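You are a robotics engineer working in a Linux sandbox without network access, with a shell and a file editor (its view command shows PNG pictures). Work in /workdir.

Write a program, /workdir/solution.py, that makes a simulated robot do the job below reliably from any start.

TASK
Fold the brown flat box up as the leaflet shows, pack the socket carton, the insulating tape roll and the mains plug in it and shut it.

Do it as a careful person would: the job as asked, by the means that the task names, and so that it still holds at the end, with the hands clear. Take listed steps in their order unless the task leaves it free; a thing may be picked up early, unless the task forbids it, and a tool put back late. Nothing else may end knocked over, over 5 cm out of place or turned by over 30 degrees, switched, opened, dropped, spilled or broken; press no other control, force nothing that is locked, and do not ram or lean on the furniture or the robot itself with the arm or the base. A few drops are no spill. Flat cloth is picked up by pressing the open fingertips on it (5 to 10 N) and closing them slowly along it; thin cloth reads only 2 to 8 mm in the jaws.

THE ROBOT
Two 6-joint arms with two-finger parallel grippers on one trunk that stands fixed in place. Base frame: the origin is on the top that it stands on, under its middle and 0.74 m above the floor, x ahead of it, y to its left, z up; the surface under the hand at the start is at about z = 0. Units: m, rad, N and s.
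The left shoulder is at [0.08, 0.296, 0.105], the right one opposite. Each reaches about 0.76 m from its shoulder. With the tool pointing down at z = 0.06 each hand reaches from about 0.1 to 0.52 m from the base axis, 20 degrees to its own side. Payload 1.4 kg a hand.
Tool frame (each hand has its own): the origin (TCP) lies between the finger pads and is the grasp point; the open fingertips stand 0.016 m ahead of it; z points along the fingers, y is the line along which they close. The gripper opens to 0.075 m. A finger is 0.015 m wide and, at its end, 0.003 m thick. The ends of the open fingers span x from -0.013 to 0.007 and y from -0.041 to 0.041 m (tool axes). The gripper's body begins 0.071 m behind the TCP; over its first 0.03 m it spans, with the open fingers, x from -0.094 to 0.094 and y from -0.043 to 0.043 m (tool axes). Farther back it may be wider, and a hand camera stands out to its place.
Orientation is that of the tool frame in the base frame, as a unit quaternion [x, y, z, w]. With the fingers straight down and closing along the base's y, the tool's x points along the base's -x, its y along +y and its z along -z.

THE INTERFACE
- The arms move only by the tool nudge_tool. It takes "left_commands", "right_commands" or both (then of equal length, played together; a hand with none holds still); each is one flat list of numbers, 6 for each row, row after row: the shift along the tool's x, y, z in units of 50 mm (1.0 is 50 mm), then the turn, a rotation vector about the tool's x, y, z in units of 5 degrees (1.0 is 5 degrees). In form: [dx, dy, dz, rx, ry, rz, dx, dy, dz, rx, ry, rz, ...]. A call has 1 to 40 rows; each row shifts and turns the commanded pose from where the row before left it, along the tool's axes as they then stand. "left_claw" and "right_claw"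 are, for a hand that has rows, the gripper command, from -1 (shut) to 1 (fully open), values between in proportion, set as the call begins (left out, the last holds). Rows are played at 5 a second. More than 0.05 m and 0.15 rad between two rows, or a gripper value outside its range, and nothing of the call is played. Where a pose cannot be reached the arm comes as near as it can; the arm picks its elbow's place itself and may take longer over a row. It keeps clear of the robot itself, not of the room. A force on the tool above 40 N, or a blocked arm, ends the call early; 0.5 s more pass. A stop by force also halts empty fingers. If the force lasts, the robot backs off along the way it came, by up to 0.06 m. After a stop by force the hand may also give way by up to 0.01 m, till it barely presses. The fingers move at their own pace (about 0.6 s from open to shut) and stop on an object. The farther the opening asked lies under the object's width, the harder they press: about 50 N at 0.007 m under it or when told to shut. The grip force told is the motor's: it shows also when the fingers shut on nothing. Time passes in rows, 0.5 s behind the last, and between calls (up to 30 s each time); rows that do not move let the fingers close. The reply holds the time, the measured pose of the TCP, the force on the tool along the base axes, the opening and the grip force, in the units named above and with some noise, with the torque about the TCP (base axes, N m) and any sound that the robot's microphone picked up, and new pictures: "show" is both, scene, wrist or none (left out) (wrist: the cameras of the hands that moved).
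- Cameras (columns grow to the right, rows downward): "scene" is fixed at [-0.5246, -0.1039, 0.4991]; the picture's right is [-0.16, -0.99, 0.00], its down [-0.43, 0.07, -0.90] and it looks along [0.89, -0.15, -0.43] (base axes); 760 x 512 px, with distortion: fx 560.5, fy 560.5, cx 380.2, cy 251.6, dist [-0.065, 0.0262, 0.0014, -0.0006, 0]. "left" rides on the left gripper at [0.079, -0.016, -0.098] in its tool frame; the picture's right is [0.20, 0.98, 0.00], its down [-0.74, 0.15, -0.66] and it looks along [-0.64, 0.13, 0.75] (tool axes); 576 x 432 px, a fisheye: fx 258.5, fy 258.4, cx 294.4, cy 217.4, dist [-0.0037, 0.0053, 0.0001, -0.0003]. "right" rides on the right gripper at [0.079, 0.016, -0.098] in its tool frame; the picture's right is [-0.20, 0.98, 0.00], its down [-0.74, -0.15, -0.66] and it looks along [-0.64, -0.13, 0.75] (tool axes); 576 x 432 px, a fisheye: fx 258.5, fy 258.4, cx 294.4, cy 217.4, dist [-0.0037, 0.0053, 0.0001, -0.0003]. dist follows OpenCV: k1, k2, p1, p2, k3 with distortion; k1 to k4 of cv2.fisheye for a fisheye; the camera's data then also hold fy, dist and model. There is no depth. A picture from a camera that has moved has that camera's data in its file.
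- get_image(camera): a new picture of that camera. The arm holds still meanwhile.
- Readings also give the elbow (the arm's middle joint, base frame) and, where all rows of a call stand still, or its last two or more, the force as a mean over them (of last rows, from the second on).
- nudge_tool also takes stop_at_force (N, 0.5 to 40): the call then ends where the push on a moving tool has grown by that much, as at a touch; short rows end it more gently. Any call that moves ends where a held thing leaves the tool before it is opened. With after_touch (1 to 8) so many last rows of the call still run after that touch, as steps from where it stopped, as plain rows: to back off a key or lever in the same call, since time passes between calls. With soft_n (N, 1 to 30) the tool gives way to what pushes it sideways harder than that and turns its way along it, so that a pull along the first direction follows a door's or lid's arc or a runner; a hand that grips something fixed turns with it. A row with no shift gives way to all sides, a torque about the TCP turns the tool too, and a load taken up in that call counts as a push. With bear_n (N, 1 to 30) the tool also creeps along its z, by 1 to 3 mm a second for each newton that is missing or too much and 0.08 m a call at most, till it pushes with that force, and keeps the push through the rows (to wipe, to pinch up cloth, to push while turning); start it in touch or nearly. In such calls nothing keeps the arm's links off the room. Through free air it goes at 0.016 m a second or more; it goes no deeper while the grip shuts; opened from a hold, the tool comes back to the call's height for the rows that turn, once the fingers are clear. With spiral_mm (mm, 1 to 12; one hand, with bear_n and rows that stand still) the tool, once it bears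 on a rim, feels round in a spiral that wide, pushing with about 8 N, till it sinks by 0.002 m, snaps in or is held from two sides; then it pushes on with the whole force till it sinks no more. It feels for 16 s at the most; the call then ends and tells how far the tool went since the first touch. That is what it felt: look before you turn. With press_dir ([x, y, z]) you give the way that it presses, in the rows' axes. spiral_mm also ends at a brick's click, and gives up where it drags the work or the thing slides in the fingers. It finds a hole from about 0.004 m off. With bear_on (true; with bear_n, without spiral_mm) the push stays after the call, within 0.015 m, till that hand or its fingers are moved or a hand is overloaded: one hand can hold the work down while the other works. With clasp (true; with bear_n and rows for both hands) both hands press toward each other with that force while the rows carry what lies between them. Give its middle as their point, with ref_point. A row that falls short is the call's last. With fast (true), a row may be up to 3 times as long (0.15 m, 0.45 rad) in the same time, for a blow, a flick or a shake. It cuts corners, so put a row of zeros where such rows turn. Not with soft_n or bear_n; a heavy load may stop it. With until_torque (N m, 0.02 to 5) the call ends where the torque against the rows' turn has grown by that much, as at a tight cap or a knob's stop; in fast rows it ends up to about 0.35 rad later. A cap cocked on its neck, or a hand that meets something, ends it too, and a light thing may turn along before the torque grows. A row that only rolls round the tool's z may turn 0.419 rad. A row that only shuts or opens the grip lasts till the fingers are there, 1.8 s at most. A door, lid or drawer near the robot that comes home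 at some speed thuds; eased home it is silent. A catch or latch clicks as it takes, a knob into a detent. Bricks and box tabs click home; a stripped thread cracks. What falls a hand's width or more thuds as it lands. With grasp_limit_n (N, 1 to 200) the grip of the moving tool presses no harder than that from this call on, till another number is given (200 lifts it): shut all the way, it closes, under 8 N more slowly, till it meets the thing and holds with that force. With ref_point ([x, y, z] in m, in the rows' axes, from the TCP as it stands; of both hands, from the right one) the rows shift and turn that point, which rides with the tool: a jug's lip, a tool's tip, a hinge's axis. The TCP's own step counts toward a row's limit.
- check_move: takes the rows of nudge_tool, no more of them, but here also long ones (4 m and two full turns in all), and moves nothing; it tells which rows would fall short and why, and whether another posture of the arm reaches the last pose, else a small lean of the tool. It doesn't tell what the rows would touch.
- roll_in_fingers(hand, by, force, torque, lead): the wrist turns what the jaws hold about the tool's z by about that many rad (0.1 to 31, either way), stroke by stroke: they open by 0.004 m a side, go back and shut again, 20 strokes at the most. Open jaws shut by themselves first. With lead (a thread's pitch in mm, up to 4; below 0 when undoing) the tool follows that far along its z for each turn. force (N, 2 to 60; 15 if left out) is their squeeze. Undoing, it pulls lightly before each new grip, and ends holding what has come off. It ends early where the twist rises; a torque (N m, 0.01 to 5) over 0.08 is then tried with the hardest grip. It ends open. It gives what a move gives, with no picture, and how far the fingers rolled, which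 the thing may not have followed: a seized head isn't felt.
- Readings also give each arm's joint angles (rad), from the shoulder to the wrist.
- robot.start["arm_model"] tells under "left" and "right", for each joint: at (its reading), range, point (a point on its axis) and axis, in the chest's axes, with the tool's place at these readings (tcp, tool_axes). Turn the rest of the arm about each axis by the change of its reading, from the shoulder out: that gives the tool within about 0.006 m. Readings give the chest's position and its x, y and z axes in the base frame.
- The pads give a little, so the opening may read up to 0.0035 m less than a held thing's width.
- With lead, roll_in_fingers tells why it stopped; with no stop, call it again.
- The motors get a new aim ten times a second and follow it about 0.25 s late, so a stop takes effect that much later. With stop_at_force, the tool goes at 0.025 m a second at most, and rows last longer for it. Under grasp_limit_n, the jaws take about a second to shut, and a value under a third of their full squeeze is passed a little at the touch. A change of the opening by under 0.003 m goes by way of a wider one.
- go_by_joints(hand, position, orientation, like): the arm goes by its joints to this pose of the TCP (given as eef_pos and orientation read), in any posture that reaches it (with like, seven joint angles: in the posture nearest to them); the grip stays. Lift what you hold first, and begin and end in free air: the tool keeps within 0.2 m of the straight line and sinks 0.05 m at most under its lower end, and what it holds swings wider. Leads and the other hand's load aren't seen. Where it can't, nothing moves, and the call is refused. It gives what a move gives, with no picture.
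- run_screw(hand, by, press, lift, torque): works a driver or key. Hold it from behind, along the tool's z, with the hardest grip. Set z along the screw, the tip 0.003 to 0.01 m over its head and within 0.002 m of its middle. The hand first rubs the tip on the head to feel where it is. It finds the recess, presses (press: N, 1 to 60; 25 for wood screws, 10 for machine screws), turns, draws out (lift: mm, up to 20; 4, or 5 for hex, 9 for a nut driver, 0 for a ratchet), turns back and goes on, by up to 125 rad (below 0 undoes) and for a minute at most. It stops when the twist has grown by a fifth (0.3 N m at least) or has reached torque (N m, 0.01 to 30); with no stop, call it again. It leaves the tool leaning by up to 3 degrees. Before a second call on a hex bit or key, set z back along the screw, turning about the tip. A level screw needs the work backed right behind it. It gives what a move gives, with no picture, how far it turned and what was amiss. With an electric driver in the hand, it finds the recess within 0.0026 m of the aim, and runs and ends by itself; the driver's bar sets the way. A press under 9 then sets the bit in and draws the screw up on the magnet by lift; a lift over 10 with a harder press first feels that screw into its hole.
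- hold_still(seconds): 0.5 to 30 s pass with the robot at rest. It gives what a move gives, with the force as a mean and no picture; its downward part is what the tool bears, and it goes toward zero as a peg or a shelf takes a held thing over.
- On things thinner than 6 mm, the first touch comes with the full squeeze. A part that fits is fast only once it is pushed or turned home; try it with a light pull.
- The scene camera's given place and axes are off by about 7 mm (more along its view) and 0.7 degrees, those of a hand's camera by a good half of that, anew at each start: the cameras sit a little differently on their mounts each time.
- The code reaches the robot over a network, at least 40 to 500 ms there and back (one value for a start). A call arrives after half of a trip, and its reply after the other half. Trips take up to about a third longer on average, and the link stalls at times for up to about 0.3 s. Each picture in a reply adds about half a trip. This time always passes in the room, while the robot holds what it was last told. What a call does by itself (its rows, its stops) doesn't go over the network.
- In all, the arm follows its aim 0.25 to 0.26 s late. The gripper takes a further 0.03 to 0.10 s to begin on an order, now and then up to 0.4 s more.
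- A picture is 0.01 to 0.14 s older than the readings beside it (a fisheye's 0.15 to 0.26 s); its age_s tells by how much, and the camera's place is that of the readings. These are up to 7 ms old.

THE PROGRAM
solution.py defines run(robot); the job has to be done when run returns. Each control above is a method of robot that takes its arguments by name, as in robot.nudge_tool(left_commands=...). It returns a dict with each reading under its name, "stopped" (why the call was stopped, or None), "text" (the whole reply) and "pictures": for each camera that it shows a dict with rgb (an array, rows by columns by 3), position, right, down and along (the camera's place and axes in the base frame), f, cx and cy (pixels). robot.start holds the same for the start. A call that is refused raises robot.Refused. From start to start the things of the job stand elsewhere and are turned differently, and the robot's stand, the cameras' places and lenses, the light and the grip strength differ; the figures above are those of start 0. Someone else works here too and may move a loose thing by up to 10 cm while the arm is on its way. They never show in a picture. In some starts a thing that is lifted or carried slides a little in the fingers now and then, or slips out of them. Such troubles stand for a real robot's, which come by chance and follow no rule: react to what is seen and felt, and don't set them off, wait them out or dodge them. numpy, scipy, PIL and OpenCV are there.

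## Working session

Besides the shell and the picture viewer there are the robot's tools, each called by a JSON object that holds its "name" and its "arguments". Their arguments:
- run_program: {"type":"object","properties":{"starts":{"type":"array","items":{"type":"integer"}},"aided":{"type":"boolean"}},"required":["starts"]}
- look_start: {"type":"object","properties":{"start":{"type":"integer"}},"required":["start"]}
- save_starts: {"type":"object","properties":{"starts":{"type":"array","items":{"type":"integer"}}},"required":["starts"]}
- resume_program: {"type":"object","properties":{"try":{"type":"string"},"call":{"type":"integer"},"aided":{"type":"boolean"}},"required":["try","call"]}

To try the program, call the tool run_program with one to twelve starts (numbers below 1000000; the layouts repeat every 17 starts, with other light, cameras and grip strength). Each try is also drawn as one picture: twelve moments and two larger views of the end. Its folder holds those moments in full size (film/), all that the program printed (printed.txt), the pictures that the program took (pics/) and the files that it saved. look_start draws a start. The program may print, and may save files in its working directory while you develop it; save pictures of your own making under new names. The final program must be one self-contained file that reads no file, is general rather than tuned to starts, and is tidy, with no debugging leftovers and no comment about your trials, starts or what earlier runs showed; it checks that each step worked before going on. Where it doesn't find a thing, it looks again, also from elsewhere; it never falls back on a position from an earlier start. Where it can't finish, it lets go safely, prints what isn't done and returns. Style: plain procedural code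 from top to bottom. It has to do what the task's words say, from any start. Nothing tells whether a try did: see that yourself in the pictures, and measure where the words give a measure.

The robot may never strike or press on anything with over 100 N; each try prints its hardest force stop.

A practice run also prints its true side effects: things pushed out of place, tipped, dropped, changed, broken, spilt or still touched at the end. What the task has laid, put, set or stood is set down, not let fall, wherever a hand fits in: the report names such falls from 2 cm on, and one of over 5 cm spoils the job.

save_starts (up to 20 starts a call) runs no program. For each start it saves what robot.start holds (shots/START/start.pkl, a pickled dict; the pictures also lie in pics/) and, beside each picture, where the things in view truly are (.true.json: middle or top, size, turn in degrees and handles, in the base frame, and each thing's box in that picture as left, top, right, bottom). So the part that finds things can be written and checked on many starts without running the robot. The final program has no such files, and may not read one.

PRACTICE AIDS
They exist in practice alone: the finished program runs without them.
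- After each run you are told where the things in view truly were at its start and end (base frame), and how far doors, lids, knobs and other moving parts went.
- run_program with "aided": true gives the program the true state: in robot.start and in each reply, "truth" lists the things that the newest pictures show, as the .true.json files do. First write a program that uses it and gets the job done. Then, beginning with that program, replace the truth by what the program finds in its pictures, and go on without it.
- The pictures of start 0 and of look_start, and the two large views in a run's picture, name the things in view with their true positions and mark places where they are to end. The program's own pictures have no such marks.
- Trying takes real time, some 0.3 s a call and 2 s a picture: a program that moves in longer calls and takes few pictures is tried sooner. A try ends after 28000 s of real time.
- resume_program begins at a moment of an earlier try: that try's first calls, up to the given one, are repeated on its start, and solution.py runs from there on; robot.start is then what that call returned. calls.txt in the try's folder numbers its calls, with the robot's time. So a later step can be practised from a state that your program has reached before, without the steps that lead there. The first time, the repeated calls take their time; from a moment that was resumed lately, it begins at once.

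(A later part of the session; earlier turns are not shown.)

View /workdir/v/scenes0.png

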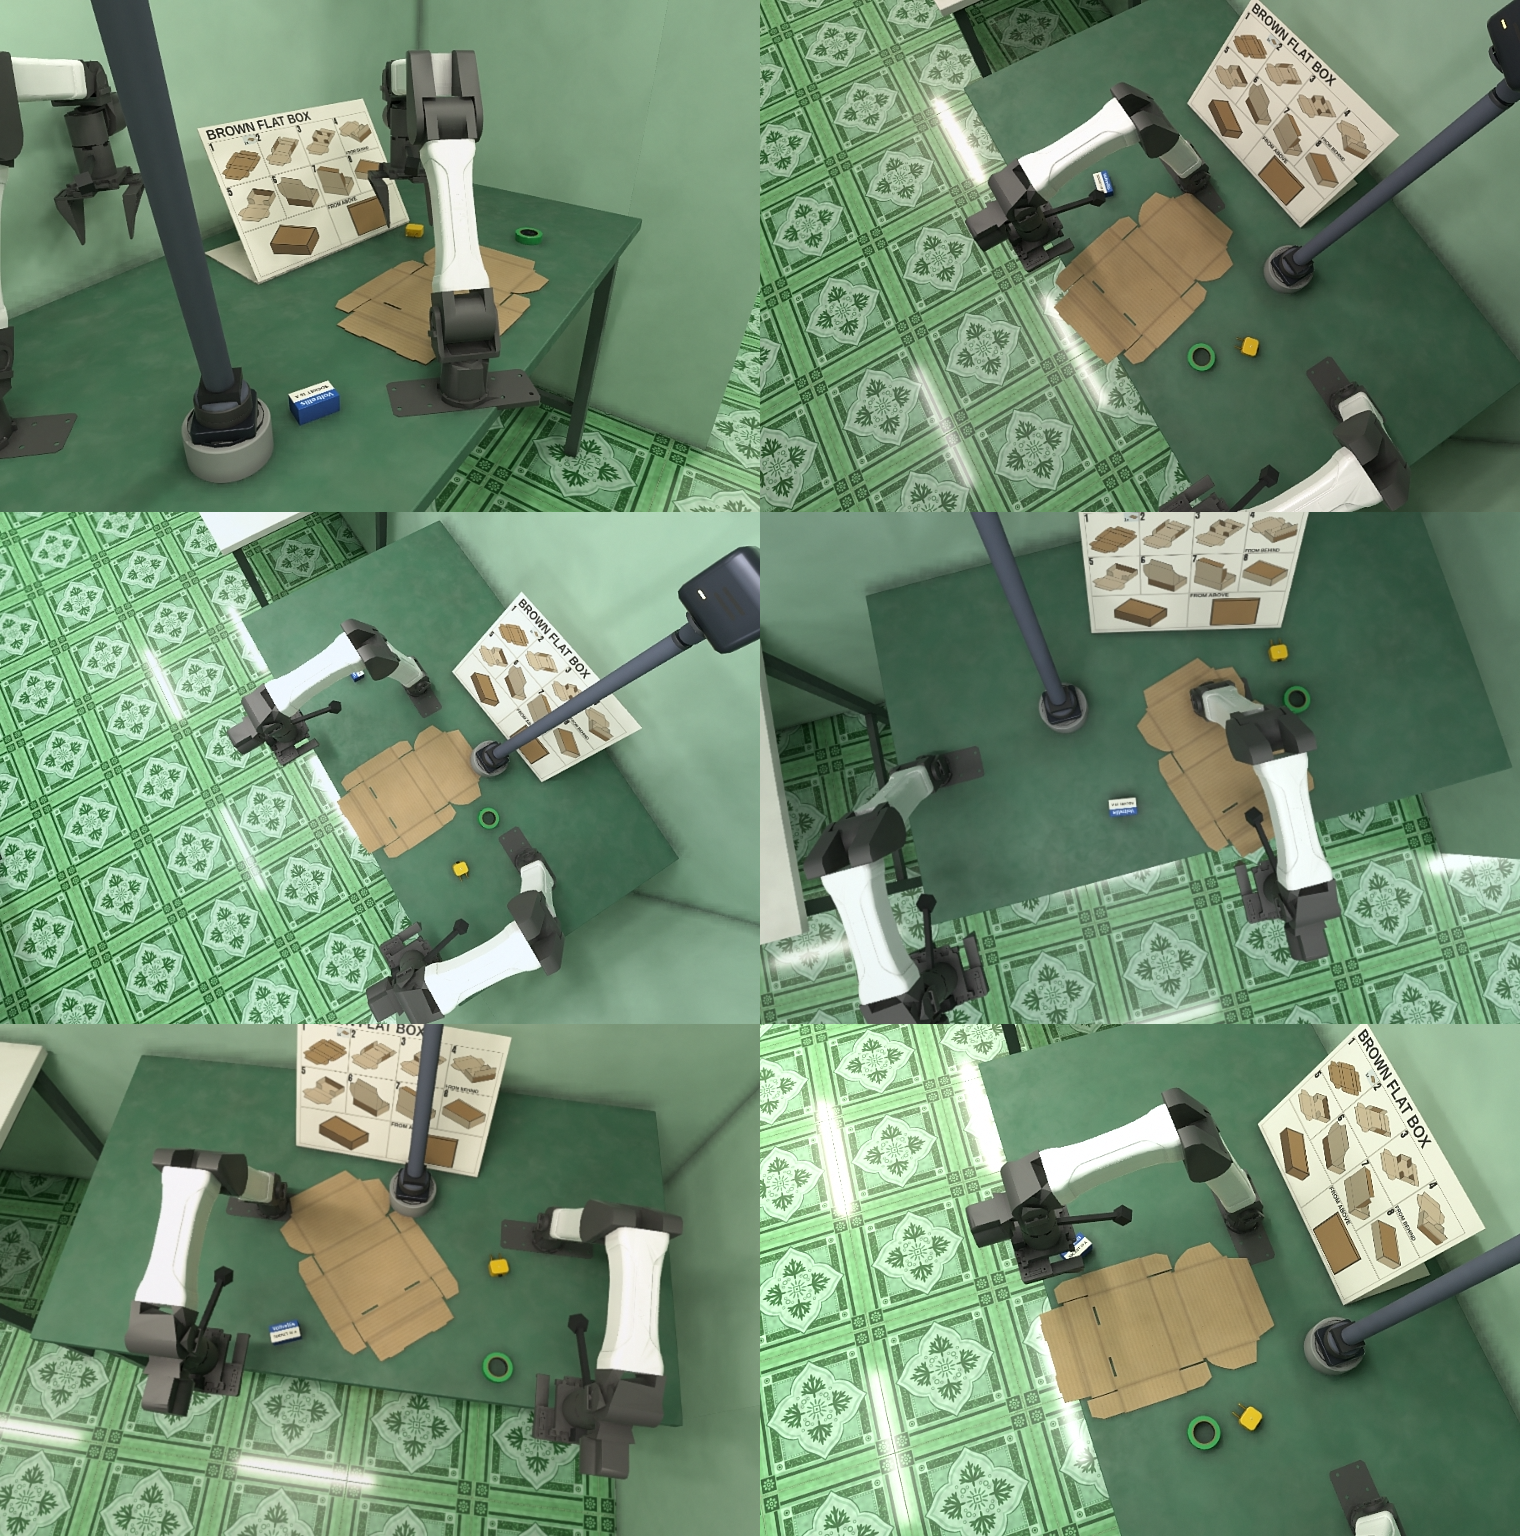

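View /workdir/v/scenes1.png

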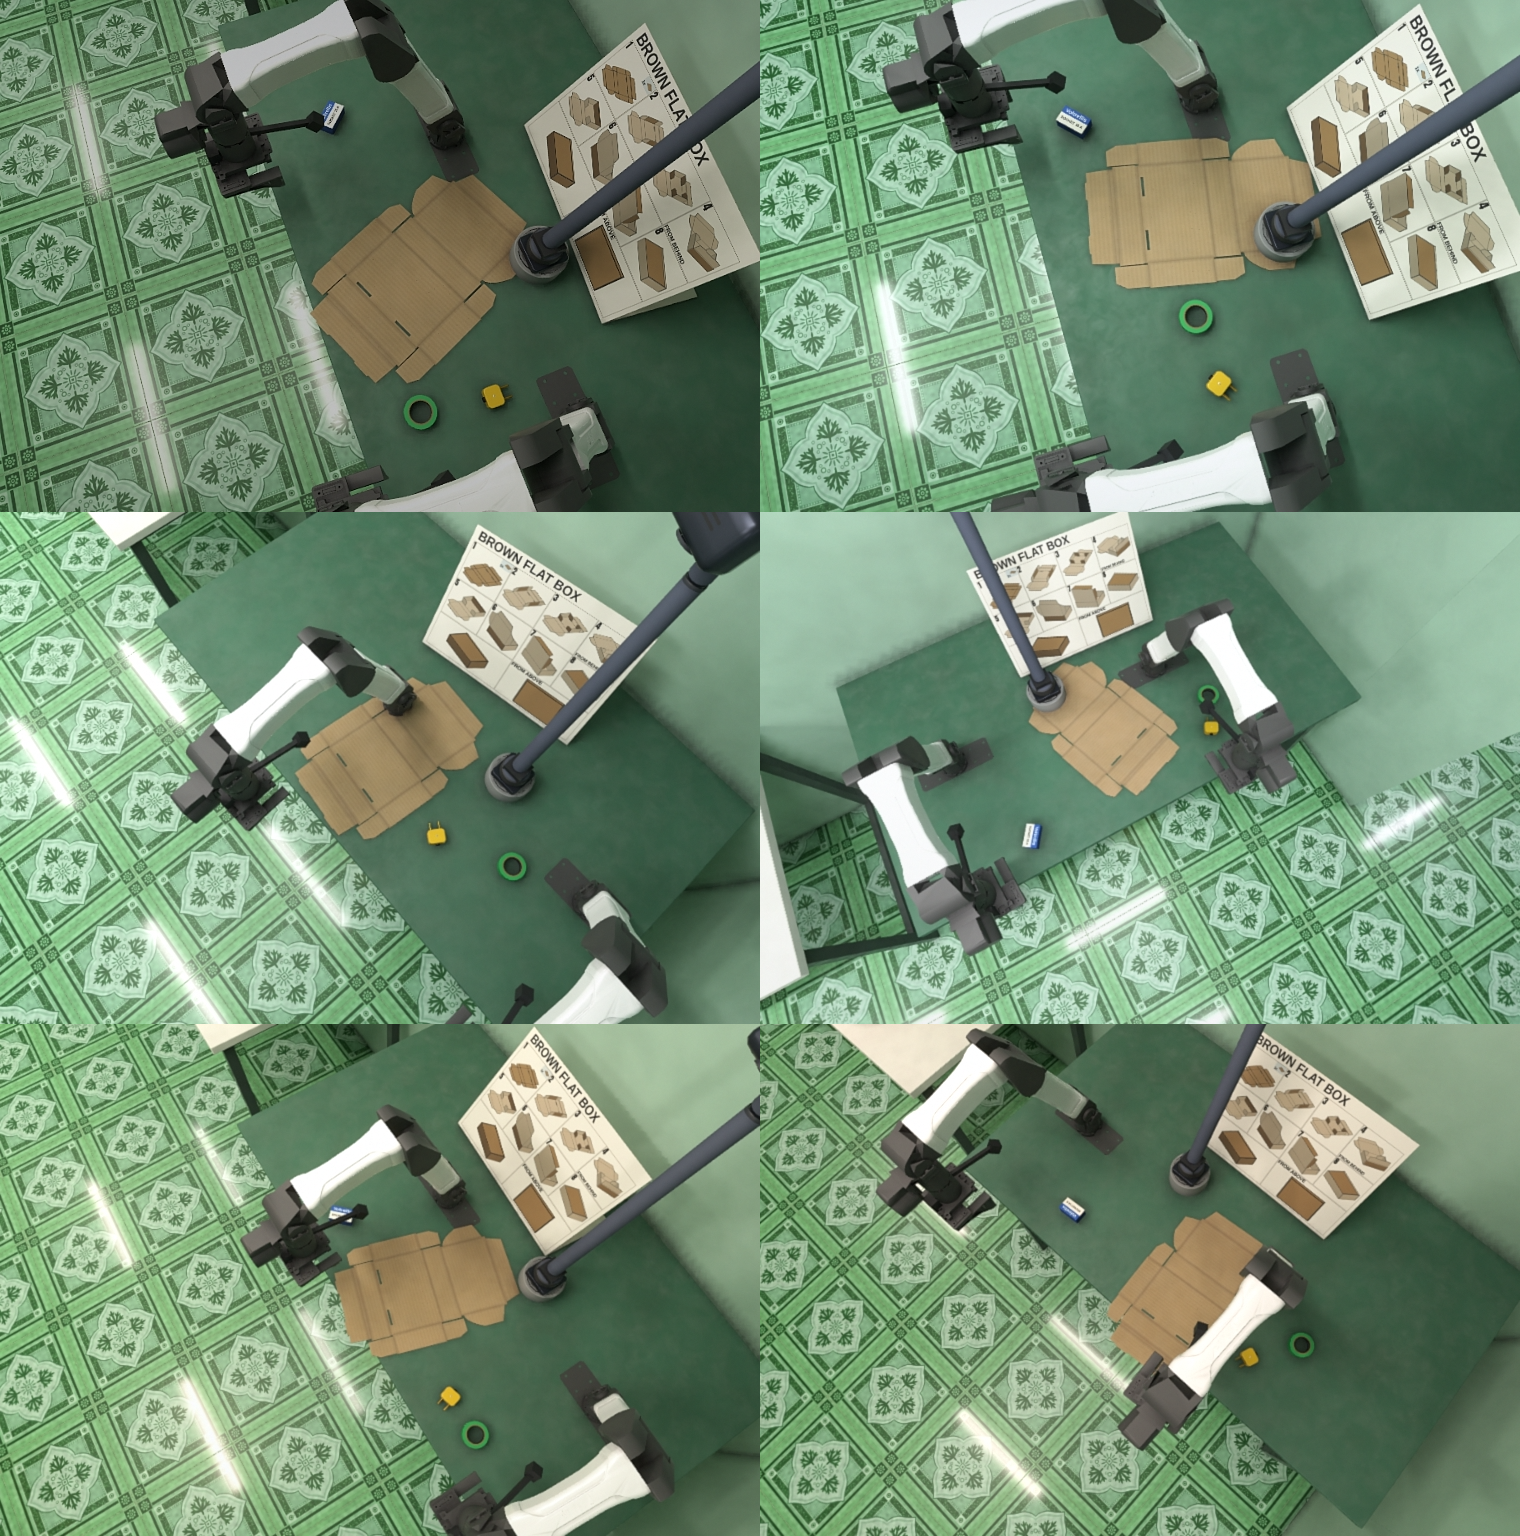

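View /workdir/v/scenes2.png

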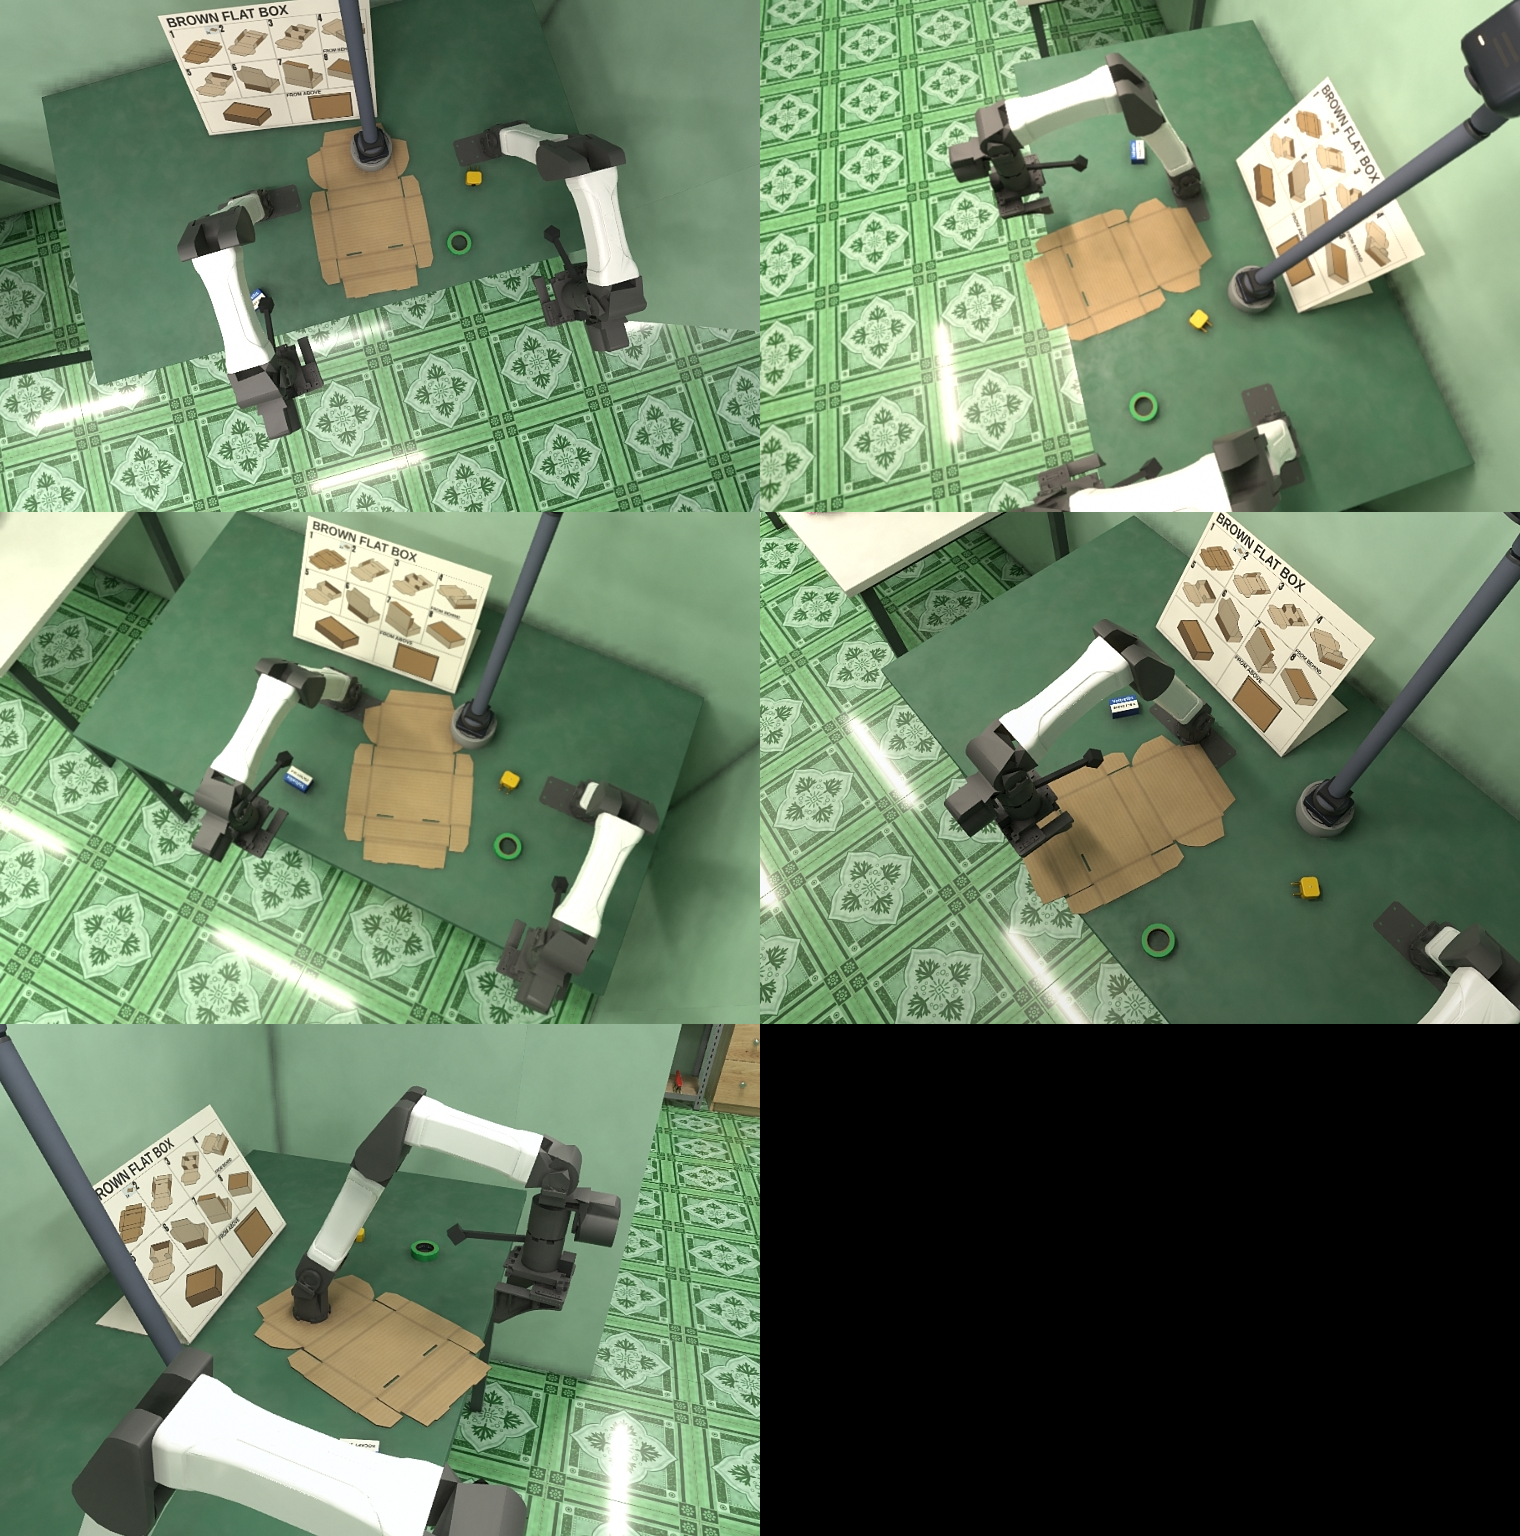

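```bash
cd /workdir; python3 -c "
import json,pickle
for s in range(17):
    T={}
    for c in ['scene','left','right']:
        for t in json.load(open(f'shots/{s}/pics/000_{c}.true.json'))['things']: T[t['name']]=t
    d=pickle.load(open(f'shots/{s}/start.pkl','rb'))
    print('START',s,d['left_eef_pos'],d['right_eef_pos'],d['chest position'],d['pictures']['scene']['position'],d['arm_model']['left']['point'][0],d['arm_model']['right']['point'][0])
    for n,t in T.items():
        if 'size' in t: print('   ',n,t.get('centre',t.get('top')),t['size'],t['yaw'])
    print('   ',len(T))
"; python3 -c "import cv2,scipy,numpy;print(cv2.__version__,scipy.__version__,numpy.__version__)"; python3 -c "import mujoco"; python3 -c "import matplotlib"; which gcc g++ cc; ls /usr/local/lib/python3.13/site-packages
```

```text
START 0 [0.3873, 0.22, 0.1312] [0.4, -0.296, 0.1176] [0.0, 0.0, 0.1051] [-0.5246 -0.1039  0.4991] [0.06, 0.3, -0.0409] [0.06, -0.3, -0.0409]
    brown flat box [0.294, -0.321, 0.002] [0.183, 0.123, 0.003] -137.0
    socket carton [0.055, -0.102, 0.013] [0.056, 0.034, 0.026] 111.0
    brown flat box inside [0.295, -0.322, 0.003] [0.156, 0.086] -137.0
    insulating tape roll [0.526, -0.588, 0.009] [0.057, 0.057, 0.017] 90.0
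    mains plug [0.586, -0.346, 0.01] [0.051, 0.036, 0.02] 153.0
    16
START 1 [0.3974, 0.2963, 0.1145] [0.396, -0.2962, 0.1217] [0.0002, -0.0, 0.1049] [0.4332 0.0845 1.0668] [0.06, 0.3, -0.0409] [0.06, -0.3, -0.0409]
    brown flat box [0.314, -0.151, 0.002] [0.183, 0.123, 0.003] 103.0
    socket carton [0.248, -0.394, 0.013] [0.056, 0.034, 0.026] 76.0
    brown flat box inside [0.313, -0.151, 0.003] [0.156, 0.086] 103.0
    insulating tape roll [0.269, 0.059, 0.009] [0.057, 0.057, 0.017] -28.0
    mains plug [0.172, 0.09, 0.01] [0.051, 0.036, 0.02] -50.0
    16
START 2 [0.399, 0.2964, 0.1112] [0.399, -0.2964, 0.1194] [0.0, -0.0002, 0.1051] [0.3658 0.0131 1.0269] [0.06, 0.3, -0.0409] [0.06, -0.3, -0.0409]
    brown flat box [0.275, -0.038, 0.002] [0.183, 0.123, 0.003] 93.0
    socket carton [0.197, -0.431, 0.013] [0.056, 0.034, 0.026] -90.0
    brown flat box inside [0.273, -0.038, 0.003] [0.156, 0.086] 93.0
    insulating tape roll [0.09, 0.14, 0.009] [0.057, 0.057, 0.017] -172.0
    mains plug [0.232, 0.222, 0.01] [0.051, 0.036, 0.02] 81.0
    16
START 3 [0.3987, 0.2963, 0.1118] [0.3985, -0.2966, 0.119] [-0.0001, 0.0001, 0.1048] [0.2967 0.09   1.0811] [0.06, 0.3, -0.0409] [0.06, -0.3, -0.0409]
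    brown flat box [0.225, 0.318, 0.002] [0.183, 0.123, 0.003] 107.0
    socket carton [0.234, 0.068, 0.013] [0.056, 0.034, 0.026] -99.0
    brown flat box inside [0.223, 0.318, 0.003] [0.156, 0.086] 107.0
    insulating tape roll [0.105, 0.489, 0.009] [0.057, 0.057, 0.017] 98.0
    mains plug [-0.012, 0.482, 0.01] [0.051, 0.036, 0.02] 174.0
    16
START 4 [0.3988, 0.2961, 0.1117] [0.3986, -0.2967, 0.119] [-0.0001, 0.0001, 0.1051] [ 0.5777 -0.0063  0.9799] [0.06, 0.3, -0.0409] [0.06, -0.3, -0.0409]
    brown flat box [0.195, -0.051, 0.002] [0.183, 0.123, 0.003] 129.0
    socket carton [0.341, -0.213, 0.013] [0.056, 0.034, 0.026] 111.0
    brown flat box inside [0.194, -0.052, 0.003] [0.156, 0.086] 129.0
    insulating tape roll [0.355, 0.204, 0.009] [0.057, 0.057, 0.017] 146.0
    mains plug [0.14, 0.195, 0.01] [0.051, 0.036, 0.02] -164.0
    16
START 5 [0.3991, 0.2964, 0.1134] [0.3975, -0.2966, 0.1208] [0.0, 0.0002, 0.1049] [0.4239 0.1066 1.1118] [0.06, 0.3, -0.0409] [0.06, -0.3, -0.0409]
    brown flat box [0.339, -0.148, 0.002] [0.183, 0.123, 0.003] 90.0
    socket carton [0.392, -0.334, 0.013] [0.056, 0.034, 0.026] -153.0
    brown flat box inside [0.337, -0.148, 0.003] [0.156, 0.086] 90.0
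    insulating tape roll [0.279, 0.065, 0.009] [0.057, 0.057, 0.017] 115.0
    mains plug [0.196, 0.065, 0.01] [0.051, 0.036, 0.02] -56.0
    16
START 6 [0.3999, 0.2965, 0.106] [0.3984, -0.2967, 0.1199] [0.0, -0.0002, 0.1051] [0.3781 0.2057 1.0381] [0.06, 0.3, -0.0409] [0.06, -0.3, -0.0409]
    brown flat box [0.25, -0.032, 0.002] [0.183, 0.123, 0.003] 114.0
    socket carton [0.262, -0.412, 0.013] [0.056, 0.034, 0.026] -134.0
    brown flat box inside [0.248, -0.033, 0.003] [0.156, 0.086] 114.0
    insulating tape roll [0.304, 0.182, 0.009] [0.057, 0.057, 0.017] -113.0
    mains plug [0.171, 0.202, 0.01] [0.051, 0.036, 0.02] 178.0
    16
START 7 [0.3932, 0.2968, 0.1135] [0.3985, -0.2967, 0.1194] [0.0001, 0.0002, 0.1049] [0.3273 0.186  1.0307] [0.06, 0.3, -0.0409] [0.06, -0.3, -0.0409]
    brown flat box [0.168, -0.098, 0.002] [0.183, 0.123, 0.003] 78.0
    socket carton [0.299, -0.312, 0.013] [0.056, 0.034, 0.026] 133.0
    brown flat box inside [0.166, -0.097, 0.003] [0.156, 0.086] 78.0
    insulating tape roll [0.193, 0.096, 0.009] [0.057, 0.057, 0.017] -62.0
    mains plug [0.187, 0.22, 0.01] [0.051, 0.036, 0.02] 124.0
    16
START 8 [0.398, 0.2961, 0.1124] [0.3985, -0.2971, 0.1189] [0.0002, 0.0, 0.105] [0.4166 0.0428 1.0596] [0.06, 0.3, -0.0409] [0.06, -0.3, -0.0409]
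    brown flat box [0.198, -0.221, 0.002] [0.183, 0.123, 0.003] 85.0
    brown flat box inside [0.196, -0.221, 0.003] [0.156, 0.086] 85.0
    insulating tape roll [0.13, 0.139, 0.009] [0.057, 0.057, 0.017] 46.0
    mains plug [0.203, -0.016, 0.01] [0.051, 0.036, 0.02] -123.0
    16
START 9 [0.398, 0.2961, 0.113] [0.3975, -0.2962, 0.1201] [0.0002, -0.0001, 0.1048] [ 0.5862 -0.0228  0.9831] [0.06, 0.3, -0.0409] [0.06, -0.3, -0.0409]
    brown flat box [0.188, 0.106, 0.002] [0.183, 0.123, 0.003] 110.0
    socket carton [0.336, -0.192, 0.013] [0.056, 0.034, 0.026] -35.0
    brown flat box inside [0.187, 0.106, 0.003] [0.156, 0.086] 110.0
    insulating tape roll [0.214, 0.384, 0.009] [0.057, 0.057, 0.017] -9.0
    mains plug [0.295, 0.343, 0.01] [0.051, 0.036, 0.02] 151.0
    16
START 10 [0.3932, 0.2964, 0.1147] [0.3972, -0.2967, 0.1203] [0.0001, 0.0001, 0.105] [0.4687 0.0587 1.0736] [0.06, 0.3, -0.0409] [0.06, -0.3, -0.0409]
    brown flat box [0.28, -0.146, 0.002] [0.183, 0.123, 0.003] 73.0
    socket carton [0.315, -0.39, 0.013] [0.056, 0.034, 0.026] 136.0
    brown flat box inside [0.279, -0.145, 0.003] [0.156, 0.086] 73.0
    insulating tape roll [0.329, 0.203, 0.009] [0.057, 0.057, 0.017] -172.0
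    mains plug [0.335, 0.109, 0.01] [0.051, 0.036, 0.02] 15.0
    16
START 11 [0.3978, 0.2962, 0.1125] [0.3982, -0.2966, 0.1193] [0.0001, -0.0001, 0.1048] [0.4546 0.2525 1.0167] [0.06, 0.3, -0.0409] [0.06, -0.3, -0.0409]
    brown flat box [0.273, 0.204, 0.002] [0.183, 0.123, 0.003] 95.0
    socket carton [0.267, -0.154, 0.013] [0.056, 0.034, 0.026] -86.0
    brown flat box inside [0.271, 0.204, 0.003] [0.156, 0.086] 95.0
    insulating tape roll [0.148, 0.473, 0.009] [0.057, 0.057, 0.017] -174.0
    mains plug [0.256, 0.397, 0.01] [0.051, 0.036, 0.02] -21.0
    16
START 12 [0.399, 0.2959, 0.1102] [0.3981, -0.2968, 0.1259] [0.0, -0.0001, 0.105] [ 0.3584 -0.0864  1.0939] [0.06, 0.3, -0.0409] [0.06, -0.3, -0.0409]
    brown flat box [0.181, -0.052, 0.002] [0.183, 0.123, 0.003] 85.0
    socket carton [0.279, -0.362, 0.013] [0.056, 0.034, 0.026] 116.0
    brown flat box inside [0.179, -0.052, 0.003] [0.156, 0.086] 85.0
    insulating tape roll [0.275, 0.14, 0.009] [0.057, 0.057, 0.017] -44.0
    mains plug [0.126, 0.223, 0.01] [0.051, 0.036, 0.02] 163.0
    16
START 13 [0.3992, 0.296, 0.1176] [0.3956, -0.2966, 0.1227] [0.0001, 0.0001, 0.1052] [0.3399 0.222  0.9699] [0.06, 0.3, -0.0409] [0.06, -0.3, -0.0409]
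    brown flat box [0.319, -0.14, 0.002] [0.183, 0.123, 0.003] 98.0
    socket carton [0.152, -0.427, 0.013] [0.056, 0.034, 0.026] -103.0
    brown flat box inside [0.318, -0.14, 0.003] [0.156, 0.086] 98.0
    insulating tape roll [0.301, 0.176, 0.009] [0.057, 0.057, 0.017] 9.0
    mains plug [0.132, 0.037, 0.01] [0.051, 0.036, 0.02] 124.0
    16
START 14 [0.3973, 0.2964, 0.1051] [0.3999, -0.296, 0.121] [0.0001, 0.0, 0.1049] [0.6615 0.0888 1.3606] [0.06, 0.3, -0.0409] [0.06, -0.3, -0.0409]
    brown flat box [0.207, -0.06, 0.002] [0.183, 0.123, 0.003] 110.0
    socket carton [0.289, -0.295, 0.013] [0.056, 0.034, 0.026] -96.0
    brown flat box inside [0.206, -0.06, 0.003] [0.156, 0.086] 110.0
    insulating tape roll [0.224, 0.177, 0.009] [0.057, 0.057, 0.017] -60.0
    mains plug [0.088, 0.125, 0.01] [0.051, 0.036, 0.02] -6.0
    16
START 15 [0.393, 0.2964, 0.114] [0.3982, -0.296, 0.1195] [-0.0001, 0.0001, 0.105] [0.5445 0.1234 1.0756] [0.06, 0.3, -0.0409] [0.06, -0.3, -0.0409]
    brown flat box [0.337, -0.258, 0.002] [0.183, 0.123, 0.003] 77.0
    socket carton [0.132, -0.431, 0.013] [0.056, 0.034, 0.026] 152.0
    brown flat box inside [0.335, -0.258, 0.003] [0.156, 0.086] 77.0
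    insulating tape roll [0.397, -0.028, 0.009] [0.057, 0.057, 0.017] 105.0
    mains plug [0.136, 0.079, 0.01] [0.051, 0.036, 0.02] -38.0
    16
START 16 [0.3984, 0.2965, 0.1121] [0.3987, -0.2959, 0.119] [-0.0002, -0.0, 0.1052] [ 0.4701 -0.5512  0.7482] [0.06, 0.3, -0.0409] [0.06, -0.3, -0.0409]
    brown flat box [0.221, 0.243, 0.002] [0.183, 0.123, 0.003] 66.0
    socket carton [0.254, 0.011, 0.013] [0.056, 0.034, 0.026] -166.0
    brown flat box inside [0.219, 0.244, 0.003] [0.156, 0.086] 66.0
    insulating tape roll [0.204, 0.557, 0.009] [0.057, 0.057, 0.017] 116.0
    mains plug [0.046, 0.576, 0.01] [0.051, 0.036, 0.02] 100.0
    16
4.12.0 1.16.1 2.3.5Traceback (most recent call last):
  File "<string>", line 1, in <module>
    import matplotlib
ModuleNotFoundError: No module named 'matplotlib'
which: no gcc in (/usr/local/sbin:/usr/local/bin:/usr/sbin:/usr/bin:/sbin:/bin)
which: no g++ in (/usr/local/sbin:/usr/local/bin:/usr/sbin:/usr/bin:/sbin:/bin)
which: no cc in (/usr/local/sbin:/usr/local/bin:/usr/sbin:/usr/bin:/sbin:/bin)
```

```bash
cd /workdir; python3 -c "
from PIL import Image
a=Image.open('shots/5/pics/000_scene.png').crop((270,200,530,410)).resize((1040,840),Image.LANCZOS)
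a.save('v/a.png')
"
```

```text
(no output)
```

View /workdir/v/a.png

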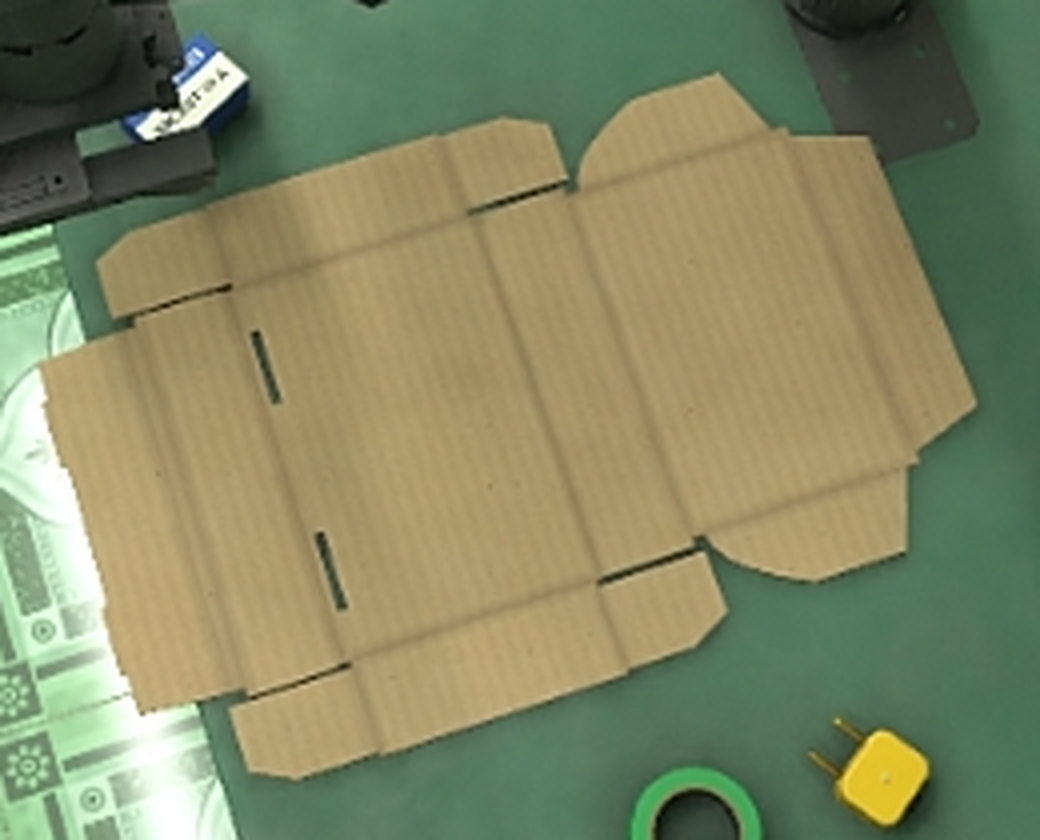

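```bash
mkdir -p /workdir/dev && cd /workdir/dev && cat > base0.py <<'E'
import time
import numpy as np
import cv2
from scipy.spatial.transform import Rotation as Rot

np.set_printoptions(precision=4, suppress=True, linewidth=200)

def unit(v):
    v = np.asarray(v, float)
    return v / np.linalg.norm(v)

def cam_axes(pic):
    return np.array([pic["right"], pic["down"], pic["along"]], float).T

def project(pic, pts):
    q = (np.atleast_2d(pts) - pic["position"]) @ cam_axes(pic)
    k = pic["dist"]
    if pic["model"] == "fisheye":
        r = np.hypot(q[:, 0], q[:, 1]) + 1e-12
        t = np.arctan2(r, q[:, 2])
        s = t * (1 + k[0] * t**2 + k[1] * t**4 + k[2] * t**6 + k[3] * t**8) / r
        x, y = q[:, 0] * s, q[:, 1] * s
    else:
        z = np.maximum(q[:, 2], 1e-3)
        a, b = q[:, 0] / z, q[:, 1] / z
        r2 = np.minimum(a * a + b * b, 2.0)
        s = 1 + k[0] * r2 + k[1] * r2**2 + k[4] * r2**3
        x = a * s + 2 * k[2] * a * b + k[3] * (r2 + 2 * a * a)
        y = b * s + k[2] * (r2 + 2 * b * b) + 2 * k[3] * a * b
    return np.stack([pic["f"] * x + pic["cx"], pic["fy"] * y + pic["cy"]], 1)

def rays(pic, px):
    px = np.atleast_2d(np.asarray(px, float))
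    k = np.asarray(pic["dist"], float)
    if pic["model"] == "fisheye":
        x, y = (px[:, 0] - pic["cx"]) / pic["f"], (px[:, 1] - pic["cy"]) / pic["fy"]
        d = np.hypot(x, y) + 1e-12
        t = d.copy()
        for _ in range(8):
            t = d / (1 + k[0] * t**2 + k[1] * t**4 + k[2] * t**6 + k[3] * t**8)
        q = np.stack([np.sin(t) * x / d, np.sin(t) * y / d, np.cos(t)], 1)
    else:
        K = np.array([[pic["f"], 0, pic["cx"]], [0, pic["fy"], pic["cy"]], [0, 0, 1]])
        q = cv2.undistortPoints(px[:, None], K, k)[:, 0]
        q = np.c_[q, np.ones(len(q))]
        q /= np.linalg.norm(q, axis=1, keepdims=True)
    return q @ cam_axes(pic).T

def on_plane(pic, px, z=0.0):
    d = rays(pic, px)
    return pic["position"] + d * ((z - pic["position"][2]) / d[:, 2])[:, None]
E
python3 - <<'E'
import sys; sys.path.insert(0,'/workdir/dev')
from base0 import *
import pickle
d=pickle.load(open('/workdir/shots/0/start.pkl','rb'))
p=d['pictures']['scene']
print(on_plane(p,[[262,282],[410,222],[207,253],[641,218],[420,505]]))
print(rays(p,[[199,127],[364,99]]))
E
cd /workdir; python3 - <<'E'
import sys; sys.path.insert(0,'/workdir/dev')
from base0 import *
import pickle
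from PIL import Image
ims=[]
for s in range(17):
    d=pickle.load(open(f'/workdir/shots/{s}/start.pkl','rb'))
    p=d['pictures']['scene']
    xs=np.arange(0.62,-0.22,-0.003); ys=np.arange(0.69,-0.69,-0.003)
    X,Y=np.meshgrid(xs,ys,indexing='ij')
    uv=project(p,np.c_[X.ravel(),Y.ravel(),0*X.ravel()]).astype(np.float32).reshape(*X.shape,2)
    im=cv2.remap(p['rgb'],uv[...,0],uv[...,1],cv2.INTER_LINEAR)
    cv2.putText(im,str(s),(5,25),0,1,(255,0,0),2)
    ims.append(im)
ims.append(ims[0]*0)
W=np.vstack([np.hstack(ims[i*3:i*3+3]) for i in range(6)])
Image.fromarray(W).save('v/top.png'); print(W.shape)
E
```

```text
[[ 0.4101 -0.0371  0.    ]
 [ 0.6479 -0.369   0.    ]
 [ 0.5551  0.0784 -0.    ]
 [ 0.5848 -0.9219 -0.    ]
 [-0.1209 -0.2142  0.    ]]
[[ 0.9659  0.1469 -0.2134]
 [ 0.9748 -0.1338 -0.1786]]
(1680, 1380, 3)
```

View /workdir/v/top.png

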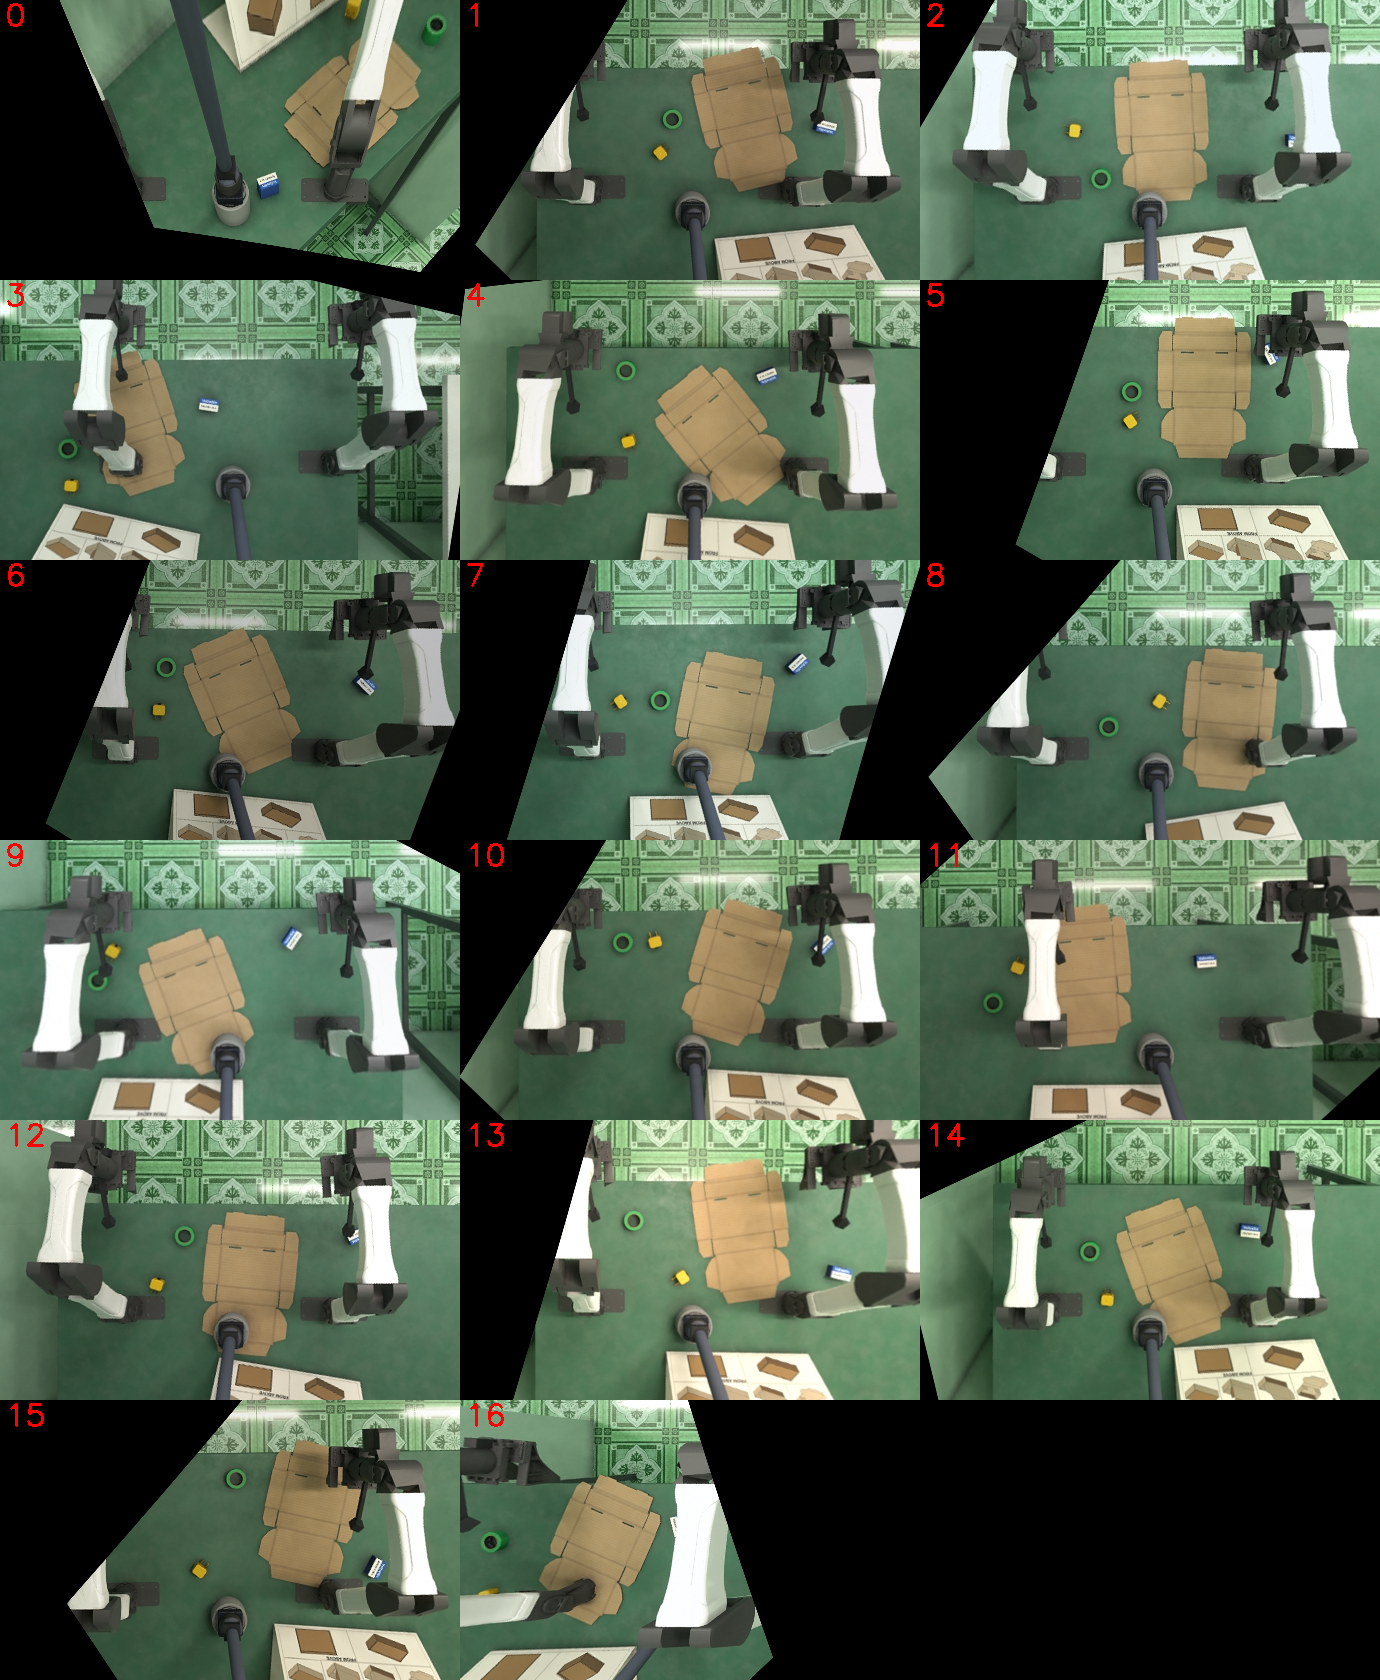

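{"name": "save_starts", "arguments": {"starts": [17,18,19,20,21,22,23,24,25,26,27,28,29,30,31,32,33,34,51,68]}}

```text
shots/17: start.pkl, pics/000_scene.true.json, pics/000_right.true.json, pics/000_left.true.json
shots/18: start.pkl, pics/000_scene.true.json, pics/000_right.true.json, pics/000_left.true.json
shots/19: start.pkl, pics/000_scene.true.json, pics/000_right.true.json, pics/000_left.true.json
shots/20: start.pkl, pics/000_scene.true.json, pics/000_right.true.json, pics/000_left.true.json
shots/21: start.pkl, pics/000_scene.true.json, pics/000_right.true.json, pics/000_left.true.json
shots/22: start.pkl, pics/000_scene.true.json, pics/000_right.true.json, pics/000_left.true.json
shots/23: start.pkl, pics/000_scene.true.json, pics/000_right.true.json, pics/000_left.true.json
shots/24: start.pkl, pics/000_scene.true.json, pics/000_right.true.json, pics/000_left.true.json
shots/25: start.pkl, pics/000_scene.true.json, pics/000_right.true.json, pics/000_left.true.json
shots/26: start.pkl, pics/000_scene.true.json, pics/000_right.true.json, pics/000_left.true.json
shots/27: start.pkl, pics/000_scene.true.json, pics/000_right.true.json, pics/000_left.true.json
shots/28: start.pkl, pics/000_scene.true.json, pics/000_right.true.json, pics/000_left.true.json
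shots/29: start.pkl, pics/000_scene.true.json, pics/000_right.true.json, pics/000_left.true.json
shots/30: start.pkl, pics/000_scene.true.json, pics/000_right.true.json, pics/000_left.true.json
shots/31: start.pkl, pics/000_scene.true.json, pics/000_right.true.json, pics/000_left.true.json
shots/32: start.pkl, pics/000_scene.true.json, pics/000_right.true.json, pics/000_left.true.json
shots/33: start.pkl, pics/000_scene.true.json, pics/000_right.true.json, pics/000_left.true.json
shots/34: start.pkl, pics/000_scene.true.json, pics/000_right.true.json, pics/000_left.true.json
shots/51: start.pkl, pics/000_scene.true.json, pics/000_right.true.json, pics/000_left.true.json
shots/68: start.pkl, pics/000_scene.true.json, pics/000_right.true.json, pics/000_left.true.json
```

```bash
cd /workdir; cat > dev/exp1.py <<'E'

def pose_of(r, h):
    return np.array(r[h + "_eef_pos"]), Rot.from_quat(r[h + "_orientation"]).as_matrix()

def rows_between(p0, R0, p1, R1, n):
    rv = Rot.from_matrix(R0.T @ R1).as_rotvec()
    out = []
    R = R0
    for i in range(n):
        out += list(R.T @ (p1 - p0) / n / 0.05) + list(np.degrees(rv / n) / 5)
        R = R @ Rot.from_rotvec(rv / n).as_matrix()
    return [float(v) for v in out]

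DOWN = np.diag([-1.0, 1, -1])
def ori(yaw, pitch):
    return Rot.from_euler('z', yaw, degrees=True).as_matrix() @ Rot.from_euler('y', -pitch, degrees=True).as_matrix() @ DOWN

def run(robot):
    r = robot.start
    print([a for a in dir(robot) if not a.startswith('_')])
    print(r.keys())
    p, R = pose_of(r, "right")
    for k in range(3):
        r = robot.nudge_tool(right_commands=[0]*6)
        print(r["time"], r["right_eef_pos"], r["right_ft_force"])
    print(r["text"]); print(r.keys())
    for tp, tR in [([0.36, -0.29, 0.2], ori(30, 30)), ([0.40, -0.27, 0.2], ori(45, 30)), ([0.45, -0.22, 0.22], ori(45, 25)), ([0.40, -0.27, 0.13], ori(45, 25))]:
        tp = np.array(tp)
        rows = rows_between(p, R, tp, tR, 10)
        print(robot.check_move(right_commands=rows))
        r = robot.nudge_tool(right_commands=rows, show="wrist")
        p, R = tp, tR
        q, Q = pose_of(r, "right")
        print(r["time"], tp, q - tp, np.degrees(Rot.from_matrix(Q @ tR.T).as_rotvec()), r["right_ft_force"], r["right_joint angles"])
        print([t['name'] for t in r.get('truth', [])])
    print(robot.check_move(right_commands=[0,0,20,0,0,0]))
    r = robot.get_image(camera="scene")
    print(r.keys(), r["text"])
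E
cat dev/base0.py dev/exp1.py > solution.py
```

```text
(no output)
```

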